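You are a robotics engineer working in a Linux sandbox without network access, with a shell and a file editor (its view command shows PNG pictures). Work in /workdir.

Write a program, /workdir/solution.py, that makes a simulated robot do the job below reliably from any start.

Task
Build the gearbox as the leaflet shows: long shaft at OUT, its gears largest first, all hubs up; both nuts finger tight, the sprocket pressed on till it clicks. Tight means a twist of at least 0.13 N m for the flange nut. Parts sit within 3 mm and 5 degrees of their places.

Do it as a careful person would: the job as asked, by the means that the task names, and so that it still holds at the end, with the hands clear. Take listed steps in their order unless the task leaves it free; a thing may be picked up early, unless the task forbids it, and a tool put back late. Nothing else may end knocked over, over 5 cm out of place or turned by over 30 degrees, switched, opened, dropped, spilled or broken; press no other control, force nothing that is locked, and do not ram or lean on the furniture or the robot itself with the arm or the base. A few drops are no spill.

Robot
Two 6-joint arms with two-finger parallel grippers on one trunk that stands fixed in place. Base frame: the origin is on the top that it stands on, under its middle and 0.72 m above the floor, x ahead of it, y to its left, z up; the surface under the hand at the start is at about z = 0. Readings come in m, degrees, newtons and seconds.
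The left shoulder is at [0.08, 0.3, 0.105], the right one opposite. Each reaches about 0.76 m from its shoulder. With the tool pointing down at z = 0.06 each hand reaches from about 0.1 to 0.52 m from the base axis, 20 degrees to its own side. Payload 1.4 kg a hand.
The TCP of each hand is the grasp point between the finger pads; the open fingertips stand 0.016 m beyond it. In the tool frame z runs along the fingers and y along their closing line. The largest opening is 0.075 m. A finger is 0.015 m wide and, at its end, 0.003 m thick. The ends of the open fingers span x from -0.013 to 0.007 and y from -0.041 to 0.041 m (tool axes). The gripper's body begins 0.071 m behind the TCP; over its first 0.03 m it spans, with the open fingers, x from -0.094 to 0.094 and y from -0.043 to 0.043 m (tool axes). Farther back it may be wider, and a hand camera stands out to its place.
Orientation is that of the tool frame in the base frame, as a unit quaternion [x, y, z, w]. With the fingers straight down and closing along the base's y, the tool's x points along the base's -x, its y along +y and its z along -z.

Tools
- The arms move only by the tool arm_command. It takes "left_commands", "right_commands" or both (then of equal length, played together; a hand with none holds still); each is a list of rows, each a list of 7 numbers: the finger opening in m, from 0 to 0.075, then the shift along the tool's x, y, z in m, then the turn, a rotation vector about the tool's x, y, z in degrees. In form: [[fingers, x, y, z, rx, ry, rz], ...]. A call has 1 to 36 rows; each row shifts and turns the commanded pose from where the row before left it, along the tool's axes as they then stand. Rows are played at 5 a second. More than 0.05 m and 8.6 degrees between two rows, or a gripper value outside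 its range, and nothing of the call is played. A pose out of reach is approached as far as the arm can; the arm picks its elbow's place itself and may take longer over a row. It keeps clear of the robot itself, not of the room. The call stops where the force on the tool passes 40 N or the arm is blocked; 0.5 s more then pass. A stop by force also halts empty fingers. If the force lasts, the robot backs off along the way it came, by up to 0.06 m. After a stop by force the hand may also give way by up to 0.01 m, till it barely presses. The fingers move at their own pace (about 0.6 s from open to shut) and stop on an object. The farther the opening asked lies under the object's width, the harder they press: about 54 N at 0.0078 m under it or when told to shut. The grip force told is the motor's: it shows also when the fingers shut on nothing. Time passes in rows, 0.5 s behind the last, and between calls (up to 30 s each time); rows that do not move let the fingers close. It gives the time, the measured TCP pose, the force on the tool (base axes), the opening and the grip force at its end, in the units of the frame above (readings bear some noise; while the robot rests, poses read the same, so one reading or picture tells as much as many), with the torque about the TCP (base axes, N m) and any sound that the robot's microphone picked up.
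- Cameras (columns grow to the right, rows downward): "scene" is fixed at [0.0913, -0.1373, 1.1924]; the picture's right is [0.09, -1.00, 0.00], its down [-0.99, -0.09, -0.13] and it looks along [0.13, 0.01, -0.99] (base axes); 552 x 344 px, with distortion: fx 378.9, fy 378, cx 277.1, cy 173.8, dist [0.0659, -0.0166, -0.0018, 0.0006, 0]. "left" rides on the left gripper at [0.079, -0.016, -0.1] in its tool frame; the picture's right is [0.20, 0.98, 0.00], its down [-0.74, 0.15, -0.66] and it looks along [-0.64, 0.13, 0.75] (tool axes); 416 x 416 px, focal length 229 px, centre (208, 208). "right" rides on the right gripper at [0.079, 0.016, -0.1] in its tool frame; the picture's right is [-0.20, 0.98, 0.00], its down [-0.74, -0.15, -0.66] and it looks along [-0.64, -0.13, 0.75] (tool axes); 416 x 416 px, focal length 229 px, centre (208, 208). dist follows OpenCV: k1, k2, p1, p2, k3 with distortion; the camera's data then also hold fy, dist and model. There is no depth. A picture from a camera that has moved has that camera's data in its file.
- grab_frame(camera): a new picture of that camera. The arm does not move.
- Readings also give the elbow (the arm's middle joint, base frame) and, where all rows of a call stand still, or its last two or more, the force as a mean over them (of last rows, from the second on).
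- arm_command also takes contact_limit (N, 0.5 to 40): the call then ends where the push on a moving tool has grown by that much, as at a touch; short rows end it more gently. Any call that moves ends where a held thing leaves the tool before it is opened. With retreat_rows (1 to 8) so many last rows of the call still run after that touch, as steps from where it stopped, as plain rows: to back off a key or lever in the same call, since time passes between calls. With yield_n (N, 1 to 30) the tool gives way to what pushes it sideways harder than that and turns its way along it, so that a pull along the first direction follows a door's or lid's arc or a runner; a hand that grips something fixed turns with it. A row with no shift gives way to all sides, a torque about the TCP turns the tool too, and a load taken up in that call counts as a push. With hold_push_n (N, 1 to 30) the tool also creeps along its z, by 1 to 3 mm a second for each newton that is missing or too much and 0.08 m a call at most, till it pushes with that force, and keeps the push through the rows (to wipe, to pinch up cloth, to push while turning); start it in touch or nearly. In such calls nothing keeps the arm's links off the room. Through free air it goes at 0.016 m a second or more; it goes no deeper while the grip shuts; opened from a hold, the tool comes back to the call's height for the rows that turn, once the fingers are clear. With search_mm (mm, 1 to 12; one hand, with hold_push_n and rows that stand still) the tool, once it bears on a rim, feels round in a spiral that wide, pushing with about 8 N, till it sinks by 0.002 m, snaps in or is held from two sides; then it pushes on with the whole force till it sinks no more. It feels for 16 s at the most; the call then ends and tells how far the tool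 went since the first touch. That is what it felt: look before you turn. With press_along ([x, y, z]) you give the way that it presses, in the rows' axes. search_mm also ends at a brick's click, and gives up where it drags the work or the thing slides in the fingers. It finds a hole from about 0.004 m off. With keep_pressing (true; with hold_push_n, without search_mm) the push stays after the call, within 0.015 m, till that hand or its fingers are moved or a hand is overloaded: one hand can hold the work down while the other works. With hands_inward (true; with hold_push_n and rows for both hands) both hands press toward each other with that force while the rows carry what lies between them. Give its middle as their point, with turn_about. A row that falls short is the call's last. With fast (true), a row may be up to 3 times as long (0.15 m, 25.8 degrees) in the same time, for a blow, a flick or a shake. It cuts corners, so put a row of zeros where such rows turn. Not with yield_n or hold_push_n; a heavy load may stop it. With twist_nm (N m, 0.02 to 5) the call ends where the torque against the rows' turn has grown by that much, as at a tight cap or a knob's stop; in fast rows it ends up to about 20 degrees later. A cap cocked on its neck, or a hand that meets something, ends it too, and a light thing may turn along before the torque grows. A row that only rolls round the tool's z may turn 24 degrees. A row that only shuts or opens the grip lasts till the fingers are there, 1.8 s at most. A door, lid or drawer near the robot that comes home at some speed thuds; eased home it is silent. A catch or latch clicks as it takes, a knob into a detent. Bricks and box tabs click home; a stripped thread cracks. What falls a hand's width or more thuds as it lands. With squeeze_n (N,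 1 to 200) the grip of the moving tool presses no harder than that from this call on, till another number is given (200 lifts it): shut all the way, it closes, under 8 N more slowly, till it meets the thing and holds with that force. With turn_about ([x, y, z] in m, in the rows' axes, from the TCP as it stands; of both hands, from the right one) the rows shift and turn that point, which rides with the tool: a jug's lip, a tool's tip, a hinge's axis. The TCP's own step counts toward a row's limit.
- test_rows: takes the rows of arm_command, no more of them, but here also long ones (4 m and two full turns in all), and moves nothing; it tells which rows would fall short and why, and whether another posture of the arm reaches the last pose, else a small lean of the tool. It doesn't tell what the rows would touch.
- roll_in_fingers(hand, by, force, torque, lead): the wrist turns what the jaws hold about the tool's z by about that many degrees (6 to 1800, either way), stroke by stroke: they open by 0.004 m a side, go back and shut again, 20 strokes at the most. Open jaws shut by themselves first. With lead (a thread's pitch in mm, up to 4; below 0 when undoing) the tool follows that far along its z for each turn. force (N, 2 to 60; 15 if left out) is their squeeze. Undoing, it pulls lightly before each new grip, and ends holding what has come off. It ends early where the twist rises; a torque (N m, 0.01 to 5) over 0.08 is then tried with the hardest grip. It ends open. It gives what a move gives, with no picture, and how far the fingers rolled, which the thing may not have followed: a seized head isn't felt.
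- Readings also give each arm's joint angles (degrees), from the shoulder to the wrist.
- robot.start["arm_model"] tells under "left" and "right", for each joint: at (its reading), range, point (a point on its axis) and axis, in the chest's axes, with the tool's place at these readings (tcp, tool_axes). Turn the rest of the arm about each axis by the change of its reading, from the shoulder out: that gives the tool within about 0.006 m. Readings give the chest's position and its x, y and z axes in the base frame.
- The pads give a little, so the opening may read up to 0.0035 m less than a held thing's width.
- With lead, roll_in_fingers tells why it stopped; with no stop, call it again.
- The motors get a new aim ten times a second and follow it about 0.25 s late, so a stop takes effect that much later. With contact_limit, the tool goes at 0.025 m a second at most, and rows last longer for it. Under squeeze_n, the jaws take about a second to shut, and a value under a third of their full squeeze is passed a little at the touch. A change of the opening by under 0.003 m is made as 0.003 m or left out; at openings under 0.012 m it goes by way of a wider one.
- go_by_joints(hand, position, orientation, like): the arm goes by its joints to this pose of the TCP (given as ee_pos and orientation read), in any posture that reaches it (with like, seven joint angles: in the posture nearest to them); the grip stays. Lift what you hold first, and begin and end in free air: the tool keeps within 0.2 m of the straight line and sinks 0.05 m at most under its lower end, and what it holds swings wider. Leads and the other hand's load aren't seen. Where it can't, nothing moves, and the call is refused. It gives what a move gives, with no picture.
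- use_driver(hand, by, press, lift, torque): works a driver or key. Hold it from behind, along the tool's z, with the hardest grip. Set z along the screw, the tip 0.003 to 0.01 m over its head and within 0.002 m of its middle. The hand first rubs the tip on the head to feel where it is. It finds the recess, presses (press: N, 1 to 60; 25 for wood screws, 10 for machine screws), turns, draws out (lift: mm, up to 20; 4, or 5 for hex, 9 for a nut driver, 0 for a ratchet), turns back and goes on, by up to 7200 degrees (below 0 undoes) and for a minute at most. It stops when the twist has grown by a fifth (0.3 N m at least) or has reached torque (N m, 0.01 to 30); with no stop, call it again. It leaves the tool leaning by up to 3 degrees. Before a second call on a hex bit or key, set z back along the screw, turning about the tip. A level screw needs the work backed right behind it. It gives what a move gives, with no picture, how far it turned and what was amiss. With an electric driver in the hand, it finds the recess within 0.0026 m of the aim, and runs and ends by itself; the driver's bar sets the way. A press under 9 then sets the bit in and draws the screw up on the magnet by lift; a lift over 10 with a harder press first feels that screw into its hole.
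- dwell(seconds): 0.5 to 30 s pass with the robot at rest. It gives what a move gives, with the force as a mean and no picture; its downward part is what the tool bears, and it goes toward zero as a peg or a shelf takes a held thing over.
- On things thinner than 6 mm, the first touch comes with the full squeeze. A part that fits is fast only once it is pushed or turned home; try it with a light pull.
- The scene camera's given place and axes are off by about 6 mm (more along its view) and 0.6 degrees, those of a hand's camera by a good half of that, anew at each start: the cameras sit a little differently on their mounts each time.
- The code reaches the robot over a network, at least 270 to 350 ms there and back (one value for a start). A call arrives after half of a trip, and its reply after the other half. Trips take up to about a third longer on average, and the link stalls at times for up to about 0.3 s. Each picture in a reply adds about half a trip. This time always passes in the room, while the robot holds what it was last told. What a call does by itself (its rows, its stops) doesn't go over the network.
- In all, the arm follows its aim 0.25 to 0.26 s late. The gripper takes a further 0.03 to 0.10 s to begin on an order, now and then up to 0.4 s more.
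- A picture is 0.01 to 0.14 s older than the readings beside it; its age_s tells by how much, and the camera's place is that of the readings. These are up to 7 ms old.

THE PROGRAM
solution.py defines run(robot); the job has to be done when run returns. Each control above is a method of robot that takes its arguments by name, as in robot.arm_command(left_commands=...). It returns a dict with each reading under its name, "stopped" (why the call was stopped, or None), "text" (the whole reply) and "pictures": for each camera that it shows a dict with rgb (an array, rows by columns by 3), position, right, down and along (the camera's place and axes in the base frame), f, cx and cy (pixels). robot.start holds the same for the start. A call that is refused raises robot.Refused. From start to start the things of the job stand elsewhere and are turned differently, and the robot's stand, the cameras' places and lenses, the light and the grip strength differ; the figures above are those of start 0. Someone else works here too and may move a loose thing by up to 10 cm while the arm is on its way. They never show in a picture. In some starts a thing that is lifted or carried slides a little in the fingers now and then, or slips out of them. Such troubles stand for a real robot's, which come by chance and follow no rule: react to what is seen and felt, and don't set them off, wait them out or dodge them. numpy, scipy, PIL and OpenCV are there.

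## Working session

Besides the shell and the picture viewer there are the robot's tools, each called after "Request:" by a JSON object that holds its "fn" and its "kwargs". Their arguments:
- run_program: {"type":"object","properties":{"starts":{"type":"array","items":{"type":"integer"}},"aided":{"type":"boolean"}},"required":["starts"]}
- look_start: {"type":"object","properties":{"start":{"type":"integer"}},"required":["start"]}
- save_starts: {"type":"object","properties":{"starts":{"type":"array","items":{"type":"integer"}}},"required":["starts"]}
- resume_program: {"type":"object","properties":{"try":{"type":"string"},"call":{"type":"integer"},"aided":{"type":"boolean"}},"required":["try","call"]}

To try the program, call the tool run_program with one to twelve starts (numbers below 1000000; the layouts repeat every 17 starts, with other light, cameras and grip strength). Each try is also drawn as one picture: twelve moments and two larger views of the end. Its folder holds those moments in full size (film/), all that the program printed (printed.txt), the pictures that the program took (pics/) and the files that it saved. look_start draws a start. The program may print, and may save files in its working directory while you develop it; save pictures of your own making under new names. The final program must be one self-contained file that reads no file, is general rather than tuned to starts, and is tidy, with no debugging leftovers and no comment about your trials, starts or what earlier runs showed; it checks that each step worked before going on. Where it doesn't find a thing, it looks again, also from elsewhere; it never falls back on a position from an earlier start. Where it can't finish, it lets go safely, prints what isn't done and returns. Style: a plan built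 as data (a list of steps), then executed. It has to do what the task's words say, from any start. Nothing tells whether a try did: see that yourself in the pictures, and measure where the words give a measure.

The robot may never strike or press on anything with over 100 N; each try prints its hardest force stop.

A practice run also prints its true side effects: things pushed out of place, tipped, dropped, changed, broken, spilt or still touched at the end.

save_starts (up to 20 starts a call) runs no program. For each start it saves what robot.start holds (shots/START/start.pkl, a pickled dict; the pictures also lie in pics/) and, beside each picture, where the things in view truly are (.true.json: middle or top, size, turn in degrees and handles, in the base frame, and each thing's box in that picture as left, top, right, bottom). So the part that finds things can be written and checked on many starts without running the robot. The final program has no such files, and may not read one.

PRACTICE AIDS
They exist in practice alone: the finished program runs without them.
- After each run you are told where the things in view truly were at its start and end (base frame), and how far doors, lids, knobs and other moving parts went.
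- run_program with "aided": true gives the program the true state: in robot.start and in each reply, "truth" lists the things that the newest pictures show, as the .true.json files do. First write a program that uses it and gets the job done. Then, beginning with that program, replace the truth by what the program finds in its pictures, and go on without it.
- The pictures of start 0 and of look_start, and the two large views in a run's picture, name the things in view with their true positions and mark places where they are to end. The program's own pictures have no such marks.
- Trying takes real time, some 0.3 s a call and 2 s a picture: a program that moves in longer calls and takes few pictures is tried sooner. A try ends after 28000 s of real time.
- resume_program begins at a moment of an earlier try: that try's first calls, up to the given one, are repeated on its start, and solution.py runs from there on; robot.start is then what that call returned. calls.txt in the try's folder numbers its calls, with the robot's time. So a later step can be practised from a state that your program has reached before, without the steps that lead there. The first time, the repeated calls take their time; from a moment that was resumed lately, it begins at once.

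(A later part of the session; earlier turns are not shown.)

```bash
cd /workdir && cat src/j_plan.py src/h_rescue.py && cat src/d_belief.py
```

```text
# ---------------------------------------------------------------------- plan

@dataclass(frozen=True)
class Step:
    """A part, the place of its foot in the housing (mm), how it is fitted, and how that is checked and finished."""
    kind: str
    y: float
    z: float
    fit: Callable
    finish: Callable

    def __str__(self):
        return self.kind + {0: "", 1: " on the IN side", -1: " on the OUT side"}[np.sign(self.y)]


GEAR_PAIRS = [("small red gear", "large red gear"), ("small yellow gear", "large yellow gear"),
              ("large blue gear", "small blue gear"), ("large green gear", "small green gear")]
PLAN = [
    Step("bearing", OUT, SEAT_FLOOR, Builder.fit_bearing, Builder.level_bearing),
    Step("bearing", IN, SEAT_FLOOR, Builder.fit_bearing, Builder.level_bearing),
    Step("short shaft", IN, SHAFT_FOOT, Builder.fit_shaft, Builder.check_shaft),
    Step("long shaft", OUT, SHAFT_FOOT, Builder.fit_shaft, Builder.check_shaft),
    *(Step(kind, y, GEAR_FOOT + tier * GEAR_TALL, Builder.fit_gear, Builder.mesh_gear)
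      for tier, pair in enumerate(GEAR_PAIRS) for kind, y in zip(pair, (IN, OUT))),
    Step("bridge", 0, POST_TOP, Builder.fit_bridge, Builder.level_bridge),
    Step("nut", POST_Y, NUT_FOOT, Builder.fit_nut, Builder.tighten_nut),
    Step("nut", -POST_Y, NUT_FOOT, Builder.fit_nut, Builder.tighten_nut),
    Step("sprocket", OUT, SPROCKET_FOOT, Builder.fit_sprocket, Builder.click_sprocket),
]


class Job(Builder):
    """Goes through the plan, and tries a step again where it fails."""

    ATTEMPTS = 20

    def __init__(self, robot):
        super().__init__(robot)
        self.fitted = []

    def choose(self, kind):
        """The part of a kind that is under way, has gone astray, or else is nearest."""
        def rank(part):
            astray = part.fallen or not part.known and part.position.any()
            return not part.parent, not astray, not part.known, length(part.position - self.arm.foot)

        return min((part for part in self.parts if part.kind == kind and part not in self.fitted), key=rank)

    def recover(self, part, step):
        """Finds a lost part and stands a fallen one up, unless it has fallen into its place."""
        searches = 0
        for _ in range(12):
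            off = length((part.position - self.place(step.y, 0))[:2])
            if part.fallen and not part.leaning and off < (3.5 if part.known else 8) * MM:
                part.put(self.housing, inverse(self.housing.pose) @ part.pose, sigmas_of(2, 10, 1, 4))
                part.fallen = False
            elif not part.known and searches < 3:
                self.search(part)
                searches, part.dropped = (0, part.dropped) if part.known else (searches + 1, True)
            elif not part.known:
                raise Lost(f"found no {part.kind}")
            elif part.fallen:
                self.set_aside(self.pick_fallen(part))
            else:
                return
        raise Trouble(f"the {part.kind} does not stay upright")

    def draw_back(self, arm):
        """Lifts the hand clear, and notes a part that has left the fingers; one that is caught is let go."""
        def lift():
            return arm.withdraw((self.column(arm, arm.eased(), 0.17) or [])[1:])

        arm.play(arm.still(2))
        part = arm.held
        if part and arm.width > EMPTY and lift():
            return
        if part:
            part.put(None, part.pose, ON_TABLE)
            arm.held, part.known, part.dropped, part.fallen = None, False, True, True
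        arm.set_opening(max(arm.opening, min(arm.width + CLOSE_FIT, OPEN)))
        lift()

    def carry_out(self, step):
        for attempt in range(self.ATTEMPTS):
            try:
                for arm in self.arms if attempt else ():
                    self.draw_back(arm)
                    self.set_aside(arm)
                part = self.choose(step.kind)
                self.recover(part, step)
                if part.parent is not self.housing:
                    step.fit(self, part, step.y, step.z)
                step.finish(self, part, step.y, step.z)
                return self.fitted.append(part)
            except SETBACKS as trouble:
                print(f"{step}: {trouble}")
        raise Lost(f"gave up on the {step}")

    def clear_away(self):
        """Puts down what is still held and takes the hands away from the work."""
        for arm in self.rests:
            try:
                self.draw_back(arm)
                self.set_aside(arm)
                self.park(arm)
            except (*SETBACKS, self.robot.Refused) as trouble:
                print(trouble)


def run(robot):
    job = Job(robot)
    try:
        job.survey()
        for step in PLAN:
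            job.carry_out(step)
    except (*SETBACKS, Lost, robot.Refused) as trouble:
        print(trouble)
    job.clear_away()
    left = PLAN[len(job.fitted):]
    print("Not done: " + ", ".join(map(str, left)) if left else "The gearbox is built.")


# -------------------------------------------------------------- fallen parts

LIFTS, PULL, LIGHT_PULL = np.array([0, 2.5, 5, 6.5]) * MM, 36 * MM, 20


def holds_on(thing):
    """The tool's poses in a part's own frame, each with a cost and the part's width there.

    A hub is taken where it is in reach, else the body; a shaft is stood up most easily by its upper end.
    To turn a part over, the wrist has room to tilt outward but hardly inward.
    """
    shape = thing.shape
    (_, _, radius, foot, top), hub = shape.solids[0], shape.solids[-1]
    stations = [(max((foot + top) / 2, 3), 0)] + [(top - 30, -12 * DEG)] * shape.slender
    for spin, tilt in itertools.product(ALL_ROUND, np.arange(-180, 180, 4) * DEG):
        if hub[2] < radius and -50 * DEG < tilt < 95 * DEG:
            yield abs(tilt), grasp_pose(thing.kind, 0 * Z, spin, tilt), GRIPS[thing.kind].width
        else:
            axes, turning = tool_axes(spin, tilt), abs(tilt) + 35 * DEG * (tilt < -115 * DEG)
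            yield from ((turning + cost, frame(axes, height * MM * Z - axes @ PINCH), 2 * radius * MM) for height, cost in stations)


def squeeze_cost(gap):
    return 60 * max(4 * MM - gap, 0) + 250 * max(-gap, 0) if gap > -3 * MM else np.inf


class Rescuer(Handler):
    """Picks up a part that lies any way up."""

    def fallen_grasp(self, thing):
        """The arm, hold and opening that point the fingers most nearly toward the part's foot; in a tight spot they may brush past."""
        solids = np.vstack([self.solids(thing), np.c_[carry(self.housing.pose, FINE_SOLIDS[:, :3] * [1, 1, 0])[:, :2], FINE_SOLIDS[:, 2:]]])
        options, best, least = [], None, np.inf
        for cost, hold, width in holds_on(thing):
            pose = thing.pose @ hold
            options += [(cost + abs(pose[2, 1]) + self.misgiving(arm, thing.position, yaw_of(pose)) / 6 + 0.05 * (arm is not self.arm),
                         arm, pose, width) for arm in self.arms if pose[2, 2] < -0.55 and abs(pose[2, 1]) < 0.55]
        for cost, arm, pose, width in sorted(options, key=lambda option: option[0]):
            for spare, lift in itertools.product((WIDE_SPARE, CLOSE_FIT, 5 * MM), LIFTS) if cost < least and arm.slack(pose) > 0 else ():
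                opening = min(width + spare, OPEN)
                hull = hull_balls(arm.side, opening)
                rise = max(shortfall(pose, hull), lift)
                raised, price = shifted(pose, rise * Z), cost + 50 * rise + 200 * max(rise - 3.5 * MM, 0) + 20 * (WIDE_SPARE - spare)
                if rise < max(lift, 3.5 * MM) + 0.1 * MM and price + squeeze_cost(self.clearance(arm, raised, hull, solids)) < least:
                    closing = np.vstack([hull_balls(arm.side, gap) for gap in np.arange(width, opening, 5 * MM)])
                    price += squeeze_cost(min(self.room_behind(arm, raised, hull, solids), self.clearance(arm, raised, closing, solids)))
                    if price < least:
                        best, least = (arm, inverse(thing.pose) @ raised, opening), price
        return best

    def pick_fallen(self, thing):
        """Takes the part; gives the arm that holds it."""
        grasp = self.fallen_grasp(thing)
        if not grasp:
            self.misplace(thing)
            raise Trouble(f"found no way to take the fallen {thing.kind}")
        arm, hold, opening = grasp
        axes, hull = (thing.pose @ hold)[:3, :3], hull_balls(arm.side, opening)

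        def goal(distance=0.0):
            pose = frame(axes, carry(thing.pose @ hold, PINCH) - axes @ PINCH)
            return backed(shifted(pose, shortfall(pose, hull) * Z), distance)

        self.park(self.other(arm))
        self.failures.append((arm, thing.position, yaw_of(goal())))
        arm.opening = opening
        self.travel(arm, goal(WAY_OUT[-1]))
        self.confirm(arm, thing, hidden=True)
        arm.settle(goal(0.03), 1.5 * MM, 2)
        if self.look(arm, thing)[0] is False and thing.kind != "nut":  # the outline of a fallen nut is too unsure to go by
            self.misplace(thing)
            raise Trouble(f"the {thing.kind} is not where it was")
        arm.settle(goal(), 1.2 * MM, 5)
        self.shut_on(arm, thing, lambda width: width > (2.5 * SHAFT_RADIUS * MM if thing.shape.teeth else EMPTY))
        seen, gripped = inverse(arm.pose) @ thing.pose, arm.pose
        stop = arm.play(arm.rows([shifted(gripped, PULL * Z)], 5 * MM) + arm.still(2), contact_limit=LIGHT_PULL)
        if stop or arm.pose[2, 3] < gripped[2, 3] + PULL / 4:
            arm.held = None
            self.misplace(thing)
            raise Trouble(f"what was taken for the {thing.kind} does not come up")
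        self.failures.pop()
        axes = tool_axes(0, tilt_against(seen)).T
        thing.put(arm, frame(axes, thing.shape.middle(seen) * [1, 0, 1] - axes[:, 2] * thing.shape.tall / 2), sigmas_of(3, 3, 1.5, 1.5))
        return arm


# -------------------------------------------------------------------- belief

class Belief:
    """The Kalman filter. Its members keep their own estimates and get a slot in the covariance."""

    SIZE = 216

    def __init__(self):
        self.spread = np.zeros((self.SIZE, self.SIZE))
        self.members = []

    def enrol(self, member, sigmas):
        first = self.members[-1].slot.stop if self.members else 0
        member.slot = slice(first, first + len(sigmas))
        self.members.append(member)
        self.reset(member, sigmas)

    def reset(self, member, sigmas):
        self.fade(member.slot, 0.0)
        self.loosen(member.slot, sigmas)

    def fade(self, slot, kept):
        self.spread[slot] *= np.reshape(kept, (-1, 1))
        self.spread[:, slot] *= kept

    def loosen(self, slot, sigmas):
        self.spread[slot, slot] += np.diag(np.square(sigmas))

    def update(self, slope, noise, information, target):
        """Takes in a measurement of slope @ state + noise, given in information form."""
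        shared = self.spread @ slope.T
        gain = shared @ np.linalg.inv(np.eye(len(slope)) + information @ (slope @ shared + noise))
        change = gain @ target
        self.spread -= gain @ information @ shared.T
        self.spread = (self.spread + self.spread.T) / 2
        for member in self.members:
            member.correct(change[member.slot])


def sigmas_of(lean, yaw, across, up):
    """Standard deviations of an upright thing's twist, from degrees and mm."""
    return np.array([lean * DEG, lean * DEG, yaw * DEG, across * MM, across * MM, up * MM])


class Body:
    """Something with an uncertain pose in its parent's frame; with no parent, in the base frame."""

    def __init__(self, belief, local, sigmas, parent=None):
        self.belief, self.local, self.parent = belief, local, parent
        belief.enrol(self, sigmas)

    @property
    def pose(self):
        return self.parent.pose @ self.local if self.parent else self.local

    @property
    def position(self):
        return self.pose[:3, 3]

    def correct(self, change):
        self.local = twisted(self.local, change)

    def slope(self):
        """The derivative of its twist in the base frame by the filter's state."""
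        if not self.parent:
            return np.eye(6, Belief.SIZE, self.slot.start)
        outer = self.parent.pose
        slope = lever(outer[:3, :3] @ self.local[:3, 3]) @ self.parent.slope()
        slope[:, self.slot] = both_parts(outer[:3, :3])
        return slope

    def slope_against(self, other):
        return self.slope() - lever(self.position - other.pose[:3, 3]) @ other.slope()

    def doubt_against(self, other):
        """The standard deviation of its level position as seen from the other."""
        slope = self.slope_against(other)[3:5]
        return np.sqrt(np.linalg.eigvalsh(slope @ self.belief.spread @ slope.T)[-1])

    def put(self, parent, local, sigmas):
        self.parent, self.local = parent, local
        self.belief.reset(self, sigmas)


class Thing(Body):
    doubts = 0

    def __init__(self, belief, kind):
        super().__init__(belief, np.eye(4), np.zeros(6))
        self.kind, self.shape = kind, SHAPES[kind]
        self.known = self.dropped = self.fallen = False

    def put(self, parent, local, sigmas):
        super().put(parent, local, sigmas)
        self.known = True

    @property
    def leaning(self):
        return lean_of(self.pose) > 20 * DEG

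    @property
    def may_have_fallen(self):
        return self.shape.fallen and (self.dropped or self.shape.slender)

    def solids(self):
        """Its cylinders in the base frame."""
        if self.leaning:
            points = carry(self.pose, self.shape.rims)
            return np.c_[points[:, :2], np.full(len(points), 3 * MM), points[:, 2] - 3 * MM, points[:, 2] + 3 * MM]
        solids = np.reshape(self.shape.solids, (-1, 5)) * MM
        middles = carry(self.pose, np.c_[solids[:, :2], solids[:, 3:].mean(1)])
        halves = (solids[:, 4] - solids[:, 3]) / 2
        return np.c_[middles[:, :2], solids[:, 2], middles[:, 2] - halves, middles[:, 2] + halves]


class Hand:
    """Where a tool truly is. Each joint errs by an offset, a give under load, a scale and a drift."""

    OFFSET = np.array([2.5, 2.5, 2.5, 2.5, 2.5, 2.5]) * DEG
    GIVE = np.array([0.0, 0.15, 0.3, 0.5, 0.5, 0.0]) * DEG
    SCALE = np.array([0.6, 0.6, 0.6, 0.6, 0.6, 0.6]) * DEG
    DRIFT = np.array([0.2, 0.15, 0.15, 0.25, 0.25, 0.25]) * DEG

    def __init__(self, belief, start, side):
        self.belief, self.side, self.linkage = belief, side, Linkage(start, side)
        self.errors = np.zeros((4, 6))
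        belief.enrol(self, np.r_[self.OFFSET, self.GIVE, self.SCALE, self.DRIFT])
        self.home = self.joints = self.linkage.from_reading(start[side + "_joint angles"])
        self.width = start[side + "_width"]
        self.mount, self.bias = inverse(self.reading(start)) @ View(start["pictures"][side]).told, np.zeros(3)
        self.camera = Body(belief, self.mount, np.repeat([0.25 * DEG, 3 * MM], 3), self)
        self.read(self.reading(start))

    def reading(self, reply):
        return frame(Rotation.from_quat(reply[self.side + "_orientation"]).as_matrix(), reply[self.side + "_ee_pos"])

    def read_camera(self, view):
        """Takes in the pose that comes with a picture, and learns by how much the readings differ from it."""
        told = view.told @ inverse(self.mount)
        self.bias = self.bias + 0.6 * np.clip((told - self.told)[:3, 3], -0.8 * MM, 0.8 * MM)
        self.read(told)

    def factors(self, joints):
        loads = self.linkage.loads(*self.linkage.forward(joints)[1:])
        return np.array([np.ones(6), loads, joints - self.home, np.ones(6)])

    def read(self, told):
        """Takes in the tool's pose as the motors tell it."""
        joints = self.linkage.solve(told)
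        kept = np.exp(-abs(joints - self.joints) / (20 * DEG) - length(joints - self.joints) / (120 * DEG))
        drift = slice(self.slot.stop - 6, self.slot.stop)
        self.belief.fade(drift, kept)
        self.belief.loosen(drift, self.DRIFT * np.sqrt(1 - kept ** 2))
        self.errors[3] *= kept
        self.told, self.joints, self.now = told, joints, self.factors(joints)
        self.correct(np.zeros(24))

    def correct(self, change):
        self.errors += change.reshape(4, 6)
        self.pose, spots, hinges = self.linkage.forward(self.joints + (self.errors * self.now).sum(0))
        self.by_joints = np.hstack([hinges, np.cross(hinges, spots[6] - spots[:6])]).T

    def slope(self):
        slope = np.zeros((6, Belief.SIZE))
        slope[:, self.slot] = np.tile(self.by_joints, 4) * self.now.ravel()
        return slope

    def joints_for(self, pose):
        """What the joints read when the tool truly has this pose."""
        joints = self.linkage.solve(pose)
        return joints - (self.errors * self.factors(joints - self.errors[0])).sum(0)
```

```bash
cd /workdir && cat src/h_handling.py; cat dev/ms6.py; cat dev/ms5.py
```

```text
# ------------------------------------------------------------------ handling

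@dataclass(frozen=True)
class Grip:
    """The fingertips' height over a part's foot, its width there, and the turn between its pairs of flats.

    sway scales how far pictures may change the held part's lean; on a small part they hardly show it.
    """
    tip: float
    width: float
    period: float = 0.0
    sway: float = 1.0

    def doubt(self, sigmas):
        return sigmas * [self.sway, self.sway, 1, 1, 1, 1]

    def fits(self, width):
        return -4.5 * MM < width - self.width < 1.5 * MM


GRIPS = {"bearing": Grip(5.5 * MM, 35 * MM), "long shaft": Grip(60 * MM, 15 * MM), "short shaft": Grip(40 * MM, 15 * MM),
         "bridge": Grip(2 * MM, 38 * MM, np.pi), "nut": Grip(5.5 * MM, 15 * MM, 60 * DEG, 0.25), "sprocket": Grip(6.5 * MM, 27 * MM),
         **{name: Grip(12 * MM, 26 * MM) for name in TEETH}}
TILTS = np.r_[0:46:5, -6:-43:-6] * DEG
ALL_ROUND = np.arange(0, 360, 15) * DEG
WIDE_SPARE, SPARE, CLOSE_FIT, EMPTY = np.array([24, 16, 8, 6]) * MM
WAY_OUT, HIGHEST_DROP = (0.015, 0.035, 0.06), 0.048
ATTITUDES = list(itertools.product(np.arange(-24, 25, 12) * DEG, np.arange(-40, 69, 4) * DEG, np.array([0, 90, -90]) * DEG, (0, 3 * MM, 6 * MM)))
DIP, SLIDE_FORCE = 3 * MM, 4.5
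FRESH_GRIP = np.array([0.7 * DEG, 1.5 * DEG, 0.7 * DEG, MM, 0.4 * MM, MM])


def grasp_pose(kind, foot, yaw, tilt):
    """The tool's pose on an upright part with its foot there."""
    axes = tool_axes(yaw, tilt)
    return frame(axes, foot + (GRIPS[kind].tip + TIP_BEYOND * np.cos(tilt) + TIP_HALF * abs(np.sin(tilt))) * Z - axes @ PINCH)


def poke_pose(arm, point, attitude):
    """The tool's pose with the shut fingertips at a point; an attitude is a turn, tilt and roll, and how far they stop short."""
    yaw, tilt, roll, short = attitude
    outward = heading(point - arm.foot)
    axes = tool_axes(outward + yaw, tilt) @ turn(roll * Z)
    return frame(axes, point - short * level(outward) - axes @ FINGERTIP)


def shortfall(pose, hull):
    """How far the hand must be raised to stay just clear of the bench."""
    return max(MM - (carry(pose, hull[:, :3])[:, 2] - 1.25 * hull[:, 3]).min(), 0)


def backed(pose, distance):
    return shifted(pose, -distance * pose[:3, 2])


def tilt_cost(tilt):
    return 1.5 * tilt + 5 * max(tilt - 25 * DEG, 0) if tilt >= 0 else 0.5 - 3 * tilt


def yaw_of(tool):
    return heading(tool[:3, 1]) - np.pi / 2


def tilt_against(local):
    """The tool's tilt that has a thing upright, given the thing's pose in the tool's frame."""
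    return np.arctan2(-local[0, 2], -local[2, 2])


@dataclass(frozen=True)
class Grasp:
    cost: float
    arm: Arm
    yaw: float
    tilt: float


@dataclass(frozen=True)
class Berth:
    """Where a part is taken or left: its foot, the straight way up from there, and the tool's possible headings.

    The tool's tilt has to lie within tilts, and had better be no less than slant.
    """
    foot: np.ndarray
    rise: float
    yaws: np.ndarray
    spare: float = SPARE
    sunk: float = 0.0
    tilts: tuple = (-np.pi, np.pi)
    slant: float = -np.pi


class Handler(Scout):
    """Picks parts up, puts them down, and slides them within reach."""

    def __init__(self, robot):
        super().__init__(robot)
        self.failures = []

    def misgiving(self, arm, point, yaw):
        """A cost for coming at a point the way that has failed there."""
        return sum(3 * np.exp(-(wrap(yaw - way) / (30 * DEG)) ** 2) for who, where, way in self.failures
                   if who is arm and length(where - point) < 0.02)

    def berth_of(self, thing):
        period = GRIPS[thing.kind].period
        across = heading(thing.pose[:3, 0]) + np.pi / 2
        yaws = across + np.arange(0, 2 * np.pi - 0.01, period) if period else ALL_ROUND
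        return Berth(thing.position, 0.025, yaws)

    def best_grasp(self, arm, thing, berth, tilt):
        """The best heading of the tool at a berth, or None."""
        if not berth.tilts[0] <= tilt <= berth.tilts[1]:
            return None
        hull, solids = hull_balls(arm.side, GRIPS[thing.kind].width + berth.spare), self.solids(thing)
        outward, best = heading(berth.foot - arm.linkage.base), None
        for yaw in sorted(berth.yaws, key=lambda yaw: abs(wrap(yaw - outward))):
            pose = grasp_pose(thing.kind, berth.foot, yaw, tilt)
            cost = 0.6 * abs(wrap(yaw - outward)) + tilt_cost(tilt) + 25 * max(berth.slant - tilt, 0) + self.misgiving(arm, berth.foot, yaw)
            slack = min(arm.slack(pose), arm.slack(shifted(pose, berth.rise * Z)))
            if slack < 2 * DEG or best and cost > best.cost:
                continue
            column = self.column(arm, shifted(pose, berth.rise * Z), 0.16)
            if column is None:
                continue
            gap = self.clearance(arm, pose, hull, solids) + berth.sunk
            if gap > 0.002:
                gap = min(gap, *(self.clearance(arm, above, hull, solids) for above in column[::2]))
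            cost += max(0.018 - gap, 0) ** 2 / 0.008 ** 2 + max(6 * DEG - slack, 0) / (4 * DEG)
            if gap > 0.002 and (not best or cost < best.cost):
                best = Grasp(cost, arm, yaw, tilt)
        return best

    def best_pair(self, arm, thing, source, target):
        """The cheapest grasp at one berth and its counterpart at the other, or None."""
        pairs = []
        for tilt in TILTS:
            leave = self.best_grasp(arm, thing, target, tilt)
            take = leave and self.best_grasp(arm, thing, source, tilt)
            if take:
                pairs.append((take, leave))
        return min(pairs, key=lambda pair: pair[0].cost + pair[1].cost, default=None)

    def pick(self, thing, grasp):
        arm, grip = grasp.arm, GRIPS[thing.kind]
        offset = grasp.yaw - heading(thing.pose[:3, 0])

        def goal(height=0.0):
            yaw = heading(thing.pose[:3, 0]) + offset if grip.period else grasp.yaw
            return shifted(grasp_pose(thing.kind, thing.position, yaw, grasp.tilt), height * Z)

        self.park(self.other(arm))
        self.failures.append((arm, thing.position, grasp.yaw))
        arm.opening = grip.width + SPARE
        clear = thing.shape.tall - grip.tip
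        self.travel(arm, arm.lifted(goal(), goal(clear + 0.055)[2, 3]))
        self.belief.loosen(thing.slot, ON_TABLE * [0, 0, 1, 1, 1, 0])
        self.confirm(arm, thing)
        arm.settle(arm.lifted(goal(), goal(clear + 0.008)[2, 3]), 1.5 * MM, 2)
        self.confirm(arm, thing, hidden=True)
        arm.settle(goal(), 1.2 * MM, 5)
        arm.set_opening(0)
        misjudged = not grip.fits(arm.width)
        if misjudged:  # too wide means that the tips met a flange, too narrow that they slid off the top
            thing.local = shifted(thing.local, (4 if arm.width > grip.width else -3) * MM * Z)
            arm.set_opening(grip.width + SPARE)
            arm.settle(goal(), MM, 5)
        self.close_on(arm, thing)
        self.belief.loosen(thing.slot, sigmas_of(0, 0, 0, 2.5 * misjudged))
        self.failures.pop()

    def confirm(self, arm, thing, hidden=False):
        """Makes sure that a part is still there, and notes where neighbours have got to."""
        believed, there = thing.position, self.look(arm, thing)[0]
        thing.known = there = hidden if there is None else there
        if not there or any(self.seen.get(part) is False and not part.parent for part in self.parts):
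            self.discover(arm)
        if not thing.known:
            self.misplace(thing)
        if not thing.known or not there and length(thing.position - believed) > 8 * MM:
            raise Trouble(f"the {thing.kind} is not where it was")

    def shut_on(self, arm, thing, fits):
        if arm.opening:
            arm.set_opening(0)
        if not fits(arm.width):
            if thing.dropped:
                self.misplace(thing)
            raise Trouble(f"the fingers did not close on the {thing.kind} as they should")
        arm.held = thing

    def close_on(self, arm, thing):
        """Grips an upright part, which centres it between the fingers and turns its flats to them."""
        grip = GRIPS[thing.kind]
        self.shut_on(arm, thing, grip.fits)
        yaw, own = yaw_of(arm.pose), heading(thing.pose[:3, 0])
        own -= wrap(own + np.pi / 2 - yaw, grip.period) if grip.period else 0
        pinch = carry(arm.pose, PINCH)
        foot = thing.position - level(yaw + np.pi / 2) * ((thing.position - pinch) @ level(yaw + np.pi / 2))
        thing.put(arm, inverse(arm.pose) @ upright(foot, own), grip.doubt(FRESH_GRIP))

    def holding(self, arm, foot, yaw):
        """The tool's pose that has the held part upright with its foot there."""
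        pose = inverse(arm.held.local)
        return upright(foot, yaw - yaw_of(pose)) @ pose

    def pitched(self, arm, pitch):
        """The tool's pose that has the held part pitched about the closing line, just touching the bench at the origin."""
        pose, shape = frame(turn(pitch * Y)) @ self.holding(arm, 0 * Z, 0), arm.held.shape
        part = pose @ arm.held.local
        return shifted(pose, -shape.middle(part) * [1, 1, 0] - carry(part, shape.rims)[:, 2].min() * Z)

    def let_go(self, arm, parent, local, sigmas, opening=None):
        thing, arm.held = arm.held, None
        arm.set_opening(opening or GRIPS[thing.kind].width + CLOSE_FIT)
        thing.put(parent, local, sigmas)

    def free_spots(self, thing, arms):
        """Places on the table that these arms reach and that leave the most room round the thing."""
        own, solids = np.array(thing.shape.solids) * MM, self.solids(thing)
        balls = np.c_[carry(upright(0.005 * Z, heading(thing.pose[:3, 0])), own[:, :3] * [1, 1, 0]), own[:, 2]]
        spots = []
        for spot in itertools.product(np.arange(0.14, 0.48, 0.02), np.arange(-0.5, 0.51, 0.02), [0.0]):
            reaches = [length((spot - arm.linkage.base)[:2]) for arm in arms]
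            if min(reaches) > NEAREST and max(reaches) < 0.48 and self.leaflet_gaps(balls[:, :3] + spot).min() > 0.11:
                room = gaps(balls + [*spot, 0], solids)
                if room > 0.012:
                    spots.append((0.2 * max(max(reaches), 0.36) + max(0.24 - min(reaches), 0) - room + 0.02 * length(spot - thing.position), spot))
        roomy = [spot for _, spot in sorted(spots)]
        return spaced(roomy, 10) + spaced(sorted(roomy, key=lambda spot: length(spot - arms[-1].foot)), 6)

    def fetch(self, thing, arm, target):
        """Gets the thing into this arm's hand, by way of the table if it can't take it as the target needs."""
        for _ in range(6):
            source = self.berth_of(thing)
            direct = self.best_pair(arm, thing, source, target)
            cost, detour = total(direct) - 2.0, None
            for giver in self.arms if cost > 1.0 and not (direct and thing.shape.slender) else ():
                if all(self.best_grasp(giver, thing, source, tilt) is None for tilt in TILTS):
                    continue
                for spot in self.free_spots(thing, [arm, giver]):
                    stage = Berth(spot, 0.025, source.yaws)
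                    onward = self.best_pair(arm, thing, stage, target)
                    there = total(onward) < cost and self.best_pair(giver, thing, source, stage)
                    if there and total(onward) + total(there) / 2 < cost:
                        cost, detour = total(onward) + total(there) / 2, (spot, *there)
                        if total(onward) < 3.0:
                            break
            if detour:
                spot, take, leave = detour
                self.pick(thing, take)
                self.put_down(take.arm, upright(spot, leave.yaw))
                take.arm.follow([shifted(take.arm.pose, 0.025 * Z)])
            elif direct:
                self.pick(thing, direct[0])
                return direct[1]
            elif thing.shape.slender or not self.slide(thing):
                break
        raise Trouble(f"found no way to take the {thing.kind}")

    def slide_ends(self, arm, thing):
        """Where straight and free slides could end, the best place to take the thing from first."""
        own, solids, yaws, ends = thing.solids(), self.solids(thing), self.berth_of(thing).yaws, []
        for angle in heading(arm.foot - thing.position) + np.arange(0, 360, 18) * DEG:
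            for count in range(1, 11):
                shift = 0.02 * count * level(angle)
                balls, end = np.c_[own[:, :2] + shift[:2], np.full(len(own), 0.005), own[:, 2]], thing.position + shift
                if gaps(balls, solids) < 0.008 or (self.leaflet_gaps(balls[:, :3]) - balls[:, 3]).min() < 0.01:
                    break
                if count % 2 == 0:
                    grasps = (self.best_grasp(arm, thing, Berth(end, 0.025, yaws), tilt) for tilt in TILTS[2:10:2])
                    cost = min((grasp.cost for grasp in grasps if grasp), default=10 + 40 * length(end - arm.foot))
                    ends.append((cost + 10 * length(shift), end))
        return [end for _, end in sorted(ends, key=lambda entry: entry[0])]

    def slide_attitude(self, arm, thing, end):
        """The most upright attitude of the shut fingers that leaves room all the way, or None."""
        hull, solids = hull_balls(arm.side, 0), self.solids(thing)
        points = np.linspace(thing.position, end, 2 + int(length(end - thing.position) / 0.02)) + (thing.shape.tall - DIP) * Z

        def awkwardness(attitude):
            yaw, tilt, roll, short = attitude
            strain = 8 * max(4 * DEG - arm.slack(poke_pose(arm, points[0], attitude)), 0)
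            return abs(tilt - 15 * DEG) + abs(yaw) + short / MM * 5 * DEG + strain + self.misgiving(arm, thing.position, roll)

        for attitude in sorted(ATTITUDES, key=awkwardness):
            poses = [poke_pose(arm, point, attitude) for point in points]
            if all(arm.slack(pose) > 0.5 * DEG and self.clearance(arm, pose, hull, solids) > 0.005 for pose in poses):
                columns = [self.column(arm, pose, 0.16) for pose in (poses[0], poses[-1])]
                if all(columns) and all(self.clearance(arm, pose, hull, solids) > 0.005 for column in columns for pose in column):
                    return attitude
        return None

    def slide(self, thing):
        """Draws a part that can't be gripped nearer, with the fingertips in its bore; tells whether there was a way."""
        arm = min(self.arms, key=lambda arm: length(arm.foot - thing.position))
        ways = ((end, self.slide_attitude(arm, thing, end)) for end in self.slide_ends(arm, thing)[:25])
        end, attitude = next((way for way in ways if way[1]), (None, None))
        if not attitude:
            return False

        def over(foot, height):
            pose = poke_pose(arm, foot + (thing.shape.tall - DIP) * Z, attitude)
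            return arm.lifted(pose, pose[2, 3] + height) if height else pose

        self.park(self.other(arm))
        self.failures.append((arm, thing.position, attitude[2]))
        arm.opening = 0.0
        self.travel(arm, over(thing.position, 0.06))
        self.belief.loosen(thing.slot, ON_TABLE * [0, 0, 1, 1, 1, 0])
        for height in (0.025, 0.012):
            self.confirm(arm, thing, hidden=height < 0.02)
            arm.settle(over(thing.position, height), 2 * MM, 3)
        self.confirm(arm, thing, hidden=True)
        track = thing.position + np.outer(np.linspace(0, 1, 6 + int(length(end - thing.position) / 0.004)) ** 2, end - thing.position)
        poses = [arm.linkage.pushing(over(foot, 0), -SLIDE_FORCE * Z) for foot in track]
        arm.follow([over(track[0], 0), poses[0]], 4 * MM, 2)
        arm.follow(poses + [over(end, 0), over(end, 0.015), over(end, 0.06)], 0.01)
        thing.put(None, upright(end, heading(thing.pose[:3, 0])), sigmas_of(0.3, 5, 8, 0.3))
        self.confirm(arm, thing)
        return True

    def put_down(self, arm, place, pitch=0.0, spare=SPARE):
        """Sets the held part on the bench; one that is not upright there has to be found again."""
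        thing = arm.held

        def goal(height):
            return shifted(place @ self.pitched(arm, pitch), height * Z)

        self.travel(arm, arm.lifted(goal(0), goal(0.02)[2, 3]))
        for _ in range(1 + thing.shape.slender):
            self.look(arm, thing)
            arm.settle(goal(0.008), MM, 2)
        arm.follow([goal(height) for height in (0.003, 0, -0.002, -0.003)])
        rest = upright(thing.shape.middle(thing.pose) * [1, 1, 0], heading(thing.pose[:3, 0]))
        self.let_go(arm, None, rest, sigmas_of(0.3, 30 if thing.fallen else 3, 4, 0.3), arm.width + spare)
        thing.fallen, thing.known = False, abs(pitch) < 10 * DEG

    def room_behind(self, arm, pose, hull, solids):
        """The least clearance at a pose and on the way out from it, first along the fingers and then up."""
        poses = [pose] + [backed(pose, distance) for distance in WAY_OUT]
        column = min(map(arm.slack, poses)) > 2.5 * DEG and self.column(arm, poses[-1], 0.17)
        return min(self.clearance(arm, pose, hull, solids) for pose in poses + column[2::2]) if column else -np.inf

    def landings(self, arm, hull):
        """Places to let go of the held part at, with its pitch and the tool's pose there; the most upright come first.

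        A part is let go so that it topples onto its foot, or else as it would lie still; a gear does not stay on edge.
        A part that stays down points its foot outward.
        """
        thing, shape, shaft, options = arm.held, arm.held.shape, arm.held.shape.slender, []
        toppling = np.arctan2(shape.solids[0][2] * MM, shape.centre)
        leans = np.r_[np.arange(4 * DEG, toppling * (not shaft), 4 * DEG), shape.rests[1 + bool(shape.teeth):] + 2 * DEG]
        spots = self.free_spots(thing, [self.arm, arm]) + (self.free_spots(thing, [arm]) if arm is not self.arm else [])
        for pitch in np.r_[0, leans, -leans]:
            pose = self.pitched(arm, pitch)
            drop = shortfall(pose, hull)
            if pose[2, 2] < -0.2 and drop <= (0 if shaft and not pitch else HIGHEST_DROP):
                for (rank, spot), yaw in itertools.product(enumerate(spots), ALL_ROUND):
                    aside = wrap(yaw - heading(spot - arm.foot))
                    cost = 0.5 * abs(pitch) + 2 * np.clip(abs(pitch) - toppling + 12 * DEG, 0, 16 * DEG) + 7 * drop
                    cost += 0.01 * rank + 0.02 * abs(aside) + 0.15 * np.sin(pitch) * np.cos(aside)
                    place = upright(spot + drop * Z, yaw)
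                    options.append((cost, place, pitch, place @ pose))
        return [option[1:] for option in sorted(options, key=lambda option: option[0])]

    def set_aside(self, arm):
        """Puts what the hand holds, if anything, on a free spot of the bench, as nearly upright as the arm can turn it."""
        thing = arm.held
        if not thing:
            return
        hull, solids = hull_balls(arm.side, min(arm.width + WIDE_SPARE, OPEN)), self.solids(thing)
        body = np.c_[carry(thing.local, thing.shape.rims), np.full(len(thing.shape.rims), 0.011)]
        for place, pitch, pose in self.landings(arm, hull):
            if (arm.slack(pose) > 4 * DEG and self.column(arm, pose, 0.17)
                    and self.room_behind(arm, pose, np.vstack([hull, body]), solids) > 4 * MM):
                self.put_down(arm, place, pitch, WIDE_SPARE)
                arm.withdraw([backed(arm.pose, distance) for distance in WAY_OUT])
                return
        raise Trouble(f"found no place to put the {thing.kind} down")


def spaced(spots, count):
    """The first few spots that lie well apart."""
    chosen = []
    for spot in map(np.array, spots):
        if len(chosen) < count and all(length(spot - other) > 0.035 for other in chosen):
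            chosen.append(spot)
    return chosen


def total(pair):
    return pair[0].cost + pair[1].cost if pair else np.inf
"""first push of every entry: reading minus aim, by kind"""
import glob,re,sys,numpy as np,collections
num=lambda s:np.array(list(map(float,s.split())))
R=collections.defaultdict(list)
for f in sorted(sum((glob.glob('/workdir/runs/%s_*/log.txt'%r) for r in sys.argv[1:]),[])):
    for sec in open(f).read().split('== ')[1:]:
        kind=re.match(r'[a-z ]+?(?= on | \d)',sec)[0]; kind='gear' if 'gear' in kind else 'shaft' if 'shaft' in kind else kind
        P=[(float(m[1]),num(m[2])[5],num(m[3])[2]) for m in re.finditer(r'push aim (\S+) got \[(.*?)\] F \[(.*?)\]',sec)]
        if P: R[kind].append((round(P[0][1]-P[0][0],1),[(round(p[1]-p[0],1),round(p[2])) for p in P if abs(p[0]-P[0][0])<2.5],f.split('/')[3]))
for k,v in R.items():
    a=np.array([x[0] for x in v]); print(k,len(a),dict(zip(*[x.tolist() for x in np.unique(np.floor(a),return_counts=True)])))
    if k!='nut':
        for x in sorted(v,key=lambda x:x[0]):
            if x[0]>3: print('    ',x[2],' '.join('%.1f/%d'%p for p in x[1]))
"""nut entry: readings of the pushes and of the look before letting go"""
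import glob,re,sys,numpy as np
num=lambda s:np.array(list(map(float,s.split())))
out=[]
for f in sorted(sum((glob.glob('/workdir/runs/%s_*/log.txt'%r) for r in sys.argv[1:]),[])):
    for sec in open(f).read().split('== ')[1:]:
        if not sec.startswith('nut'): continue
        L=sec.split('\n'); s=next((i for i,l in enumerate(L) if ' stroke ' in l),None)
        if s is None: continue
        P=[(i,num(m[1]),num(m[2])) for i,l in enumerate(L[:s]) for m in [re.search(r'push aim .*got \[(.*?)\] F \[(.*?)\]',l)] if m]
        K=[(i,num(m[1]),num(m[2]),num(m[3])) for i,l in enumerate(L) for m in [re.search(r'look \S+ \[True.*?\] nut \[(.*?)\] at \[.*?\] true \[(.*?)\] z\[(.*?)\]',l)] if m]
        b=[k for k in K if k[0]<P[0][0]][-1]; a=[k for k in K if k[0]<s][-1]
        out.append((a[1][5],f.split('/')[3],'dz %.1f lat %.1f'%(b[1][5]-b[3][0],np.linalg.norm(b[2]-K[-1][2])),' '.join('%.1f/%.0f'%(p[1][5],p[2][2]) for p in P),'look %.1f true %.0f'%(a[1][5],a[3][0])))
out.sort(); print(np.round([o[0] for o in out],1))
for o in out:
    if o[0]>131.2 or float(o[3].split('/')[0])>131.6: print(*o[1:])
```

```bash
cd /workdir && ls runs | sed 's/_start.*//' | uniq -c | tail -14; python dev/ms5.py 035 039 040 041 042 043 045; cat runs/044_start155/printed.txt; grep -n "STUD_TOP" src/*.py
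```

```text
     12 032
     10 033
      4 034
     10 035
      6 036
      3 037
      3 038
      2 039
      2 040
     12 041
     12 042
     12 043
     12 044
      1 045
[126.5 127.5 127.7 127.8 128.1 128.4 128.5 128.7 129.1 129.1 129.4 129.5
 129.5 129.6 129.7 129.7 129.7 129.8 129.9 129.9 129.9 129.9 129.9 129.9
 130.  130.  130.1 130.1 130.1 130.2 130.2 130.2 130.2 130.2 130.2 130.3
 130.3 130.3 130.3 130.3 130.3 130.4 130.4 130.4 130.4 130.4 130.5 130.5
 130.5 130.5 130.5 130.5 130.6 130.6 130.7 130.7 130.7 130.8 130.8 130.9
 130.9 131.  131.1 131.1 131.2 131.2 131.4 131.8 132.1 132.1]
042_start130 dz -2.2 lat 3.6 133.2/3 133.1/4 127.3/2 127.4/-2 look 126.5 true 130
043_start142 dz -1.3 lat 4.5 134.3/3 128.7/2 128.8/-2 look 127.5 true 130
043_start134 dz -1.5 lat 2.8 134.4/3 128.3/0 128.8/-0 look 127.7 true 130
041_start112 dz -1.6 lat 3.6 134.3/4 134.4/3 128.5/1 128.5/-0 look 128.1 true 130
041_start117 dz -1.5 lat 2.8 134.0/3 128.7/2 128.9/-0 look 128.4 true 130
041_start110 dz -0.6 lat 3.2 134.2/4 128.7/1 128.8/-2 look 128.7 true 130
042_start131 dz -0.1 lat 1.4 131.7/0 130.5/-2 look 129.7 true 130
041_start119 dz 0.7 lat 2.2 135.8/4 129.9/3 129.9/-1 look 130.2 true 130
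043_start139 dz 4.6 lat 1.0 133.7/4 133.6/3 133.6/3 130.4/0 130.5/-2 look 130.3 true 130
042_start131 dz 2.9 lat 1.4 132.0/3 131.1/0 look 130.5 true 130
043_start143 dz 2.4 lat 2.0 132.1/0 131.4/-1 look 130.6 true 130
043_start141 dz 2.4 lat 1.0 132.3/3 131.6/1 look 130.8 true 130
042_start124 dz 3.0 lat 2.2 132.2/4 131.2/0 look 131.0 true 130
042_start125 dz 0.7 lat 2.2 131.0/2 130.0/1 look 131.4 true 130
043_start137 dz 2.3 lat 2.2 131.8/4 131.0/1 look 131.8 true 130
041_start119 dz 1.7 lat 1.0 131.2/2 130.6/-1 look 132.1 true 130
043_start136 dz 2.1 lat 1.4 131.3/3 130.8/1 look 132.1 true 130
nut on the OUT side: the nut is not on its stud
nut on the OUT side: the nut is not where it was
nut on the OUT side: the fingers did not close on the nut as they should
nut on the OUT side: the fingers did not close on the nut as they should
nut on the OUT side: the nut is not where it was
nut on the OUT side: the left arm was stopped: stopped in row 4 (left hand): the force on the tool passed its limit at 47 N (the readings are from after the stop); the commanded pose is now the measured one
nut on the OUT side: the fingers did not close on the nut as they should
nut on the OUT side: the nut is not where it was
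nut on the OUT side: the fingers did not close on the nut as they should
nut on the OUT side: the nut is not where it was
nut on the OUT side: the fingers did not close on the nut as they should
nut on the OUT side: the nut is not where it was
nut on the OUT side: the nut is not where it was
nut on the OUT side: the nut is not where it was
The gearbox is built.
src/b_shapes.py:17:POST_Y, POST_TOP, STUD_TOP = 88, 110, 137.5
src/b_shapes.py:91:                 circle(post + STUD_TOP * Z, 4.2, STEEL, eye, (-1, 0.05))]
src/b_shapes.py:297:              for solid in ((0, y, 14.5, 0, 60), (0, y, 12.5, 60, POST_TOP), (0, y, 5, POST_TOP, STUD_TOP)))
src/i_assembly.py:253:        self.approach(self.over(y, STUD_TOP))
src/i_assembly.py:254:        self.enter(self.over(y, STUD_TOP), depth=5 * MM)
src/i_assembly.py:258:        if height > STUD_TOP - 3.5:
```

```bash
cd /workdir && for r in runs/044_*; do echo "== $r"; cat $r/printed.txt; done; cat dev/ed.py; cat dev/build.py
```

```text
== runs/044_start145
bearing on the OUT side: the bearing is not where it was
large blue gear on the IN side: the left arm was stopped: stopped in row 7 (left hand): the held thing left the tool; the commanded pose is now the measured one
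The gearbox is built.
== runs/044_start146
large blue gear on the IN side: the left arm was stopped: stopped in row 8 (left hand): the held thing left the tool; the commanded pose is now the measured one
nut on the OUT side: the fingers did not close on the nut as they should
nut on the OUT side: the nut is not where it was
nut on the OUT side: the fingers did not close on the nut as they should
nut on the OUT side: the nut is not where it was
nut on the OUT side: the left arm was stopped: stopped in row 7 (left hand): the held thing left the tool; the commanded pose is now the measured one
nut on the OUT side: the nut is not where it was
sprocket on the OUT side: the left arm was stopped: stopped in row 6 (left hand): the held thing left the tool; the commanded pose is now the measured one
The gearbox is built.
== runs/044_start147
bearing on the IN side: the left arm was stopped: stopped in row 5 (left hand): the held thing left the tool; the commanded pose is now the measured one
small blue gear on the OUT side: the small blue gear is not where it was
The gearbox is built.
== runs/044_start148
large green gear on the IN side: the large green gear is not where it was
The gearbox is built.
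== runs/044_start149
small red gear on the IN side: the right arm was stopped: stopped in row 5 (right hand): the held thing left the tool; the commanded pose is now the measured one
large red gear on the OUT side: the right arm was stopped: stopped in row 10 (right hand): the held thing left the tool; the commanded pose is now the measured one
large red gear on the OUT side: the right arm was stopped: stopped in row 4 (right hand): the held thing left the tool; the commanded pose is now the measured one
The gearbox is built.
== runs/044_start150
large red gear on the OUT side: no free way for the left arm
The gearbox is built.
== runs/044_start151
nut on the IN side: the nut is not where it was
The gearbox is built.
== runs/044_start152
The gearbox is built.
== runs/044_start153
bearing on the IN side: the bearing is not where it was
The gearbox is built.
== runs/044_start154
The gearbox is built.
== runs/044_start155
nut on the OUT side: the nut is not on its stud
nut on the OUT side: the nut is not where it was
nut on the OUT side: the fingers did not close on the nut as they should
nut on the OUT side: the fingers did not close on the nut as they should
nut on the OUT side: the nut is not where it was
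nut on the OUT side: the left arm was stopped: stopped in row 4 (left hand): the force on the tool passed its limit at 47 N (the readings are from after the stop); the commanded pose is now the measured one
nut on the OUT side: the fingers did not close on the nut as they should
nut on the OUT side: the nut is not where it was
nut on the OUT side: the fingers did not close on the nut as they should
nut on the OUT side: the nut is not where it was
nut on the OUT side: the fingers did not close on the nut as they should
nut on the OUT side: the nut is not where it was
nut on the OUT side: the nut is not where it was
nut on the OUT side: the nut is not where it was
The gearbox is built.
== runs/044_start156
small red gear on the IN side: the left arm was stopped: stopped in row 5 (left hand): the held thing left the tool; the commanded pose is now the measured one
small green gear on the OUT side: the left arm was stopped: stopped in row 4 (left hand): the held thing left the tool; the commanded pose is now the measured one
The gearbox is built.
def sub(f,a,b,n=1):
    import glob
    f=glob.glob('/workdir/src/'+f+'*')[0]; s=open(f).read(); assert s.count(a)>=1,(f,a); assert n==0 or s.count(a)==n,(f,a,s.count(a)); open(f,'w').write(s.replace(a,b))
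def cut(f,a,b,new):
    """replaces from a up to (not including) b"""
    import glob
    f=glob.glob('/workdir/src/'+f+'*')[0]; s=open(f).read(); assert s.count(a)==1,(f,a,s.count(a)); i=s.index(a); j=s.index(b,i+1) if b else len(s); open(f,'w').write(s[:i]+new+s[j:])
import glob,sys
src=''.join(open(f).read() for f in sorted(glob.glob('/workdir/src/*.py')))
open('/workdir/dev/core.py','w').write(src)
out=src+''.join('\n\n'+open('/workdir/dev/'+t).read() for t in sys.argv[1:])
open('/workdir/solution.py','w').write(out)
```

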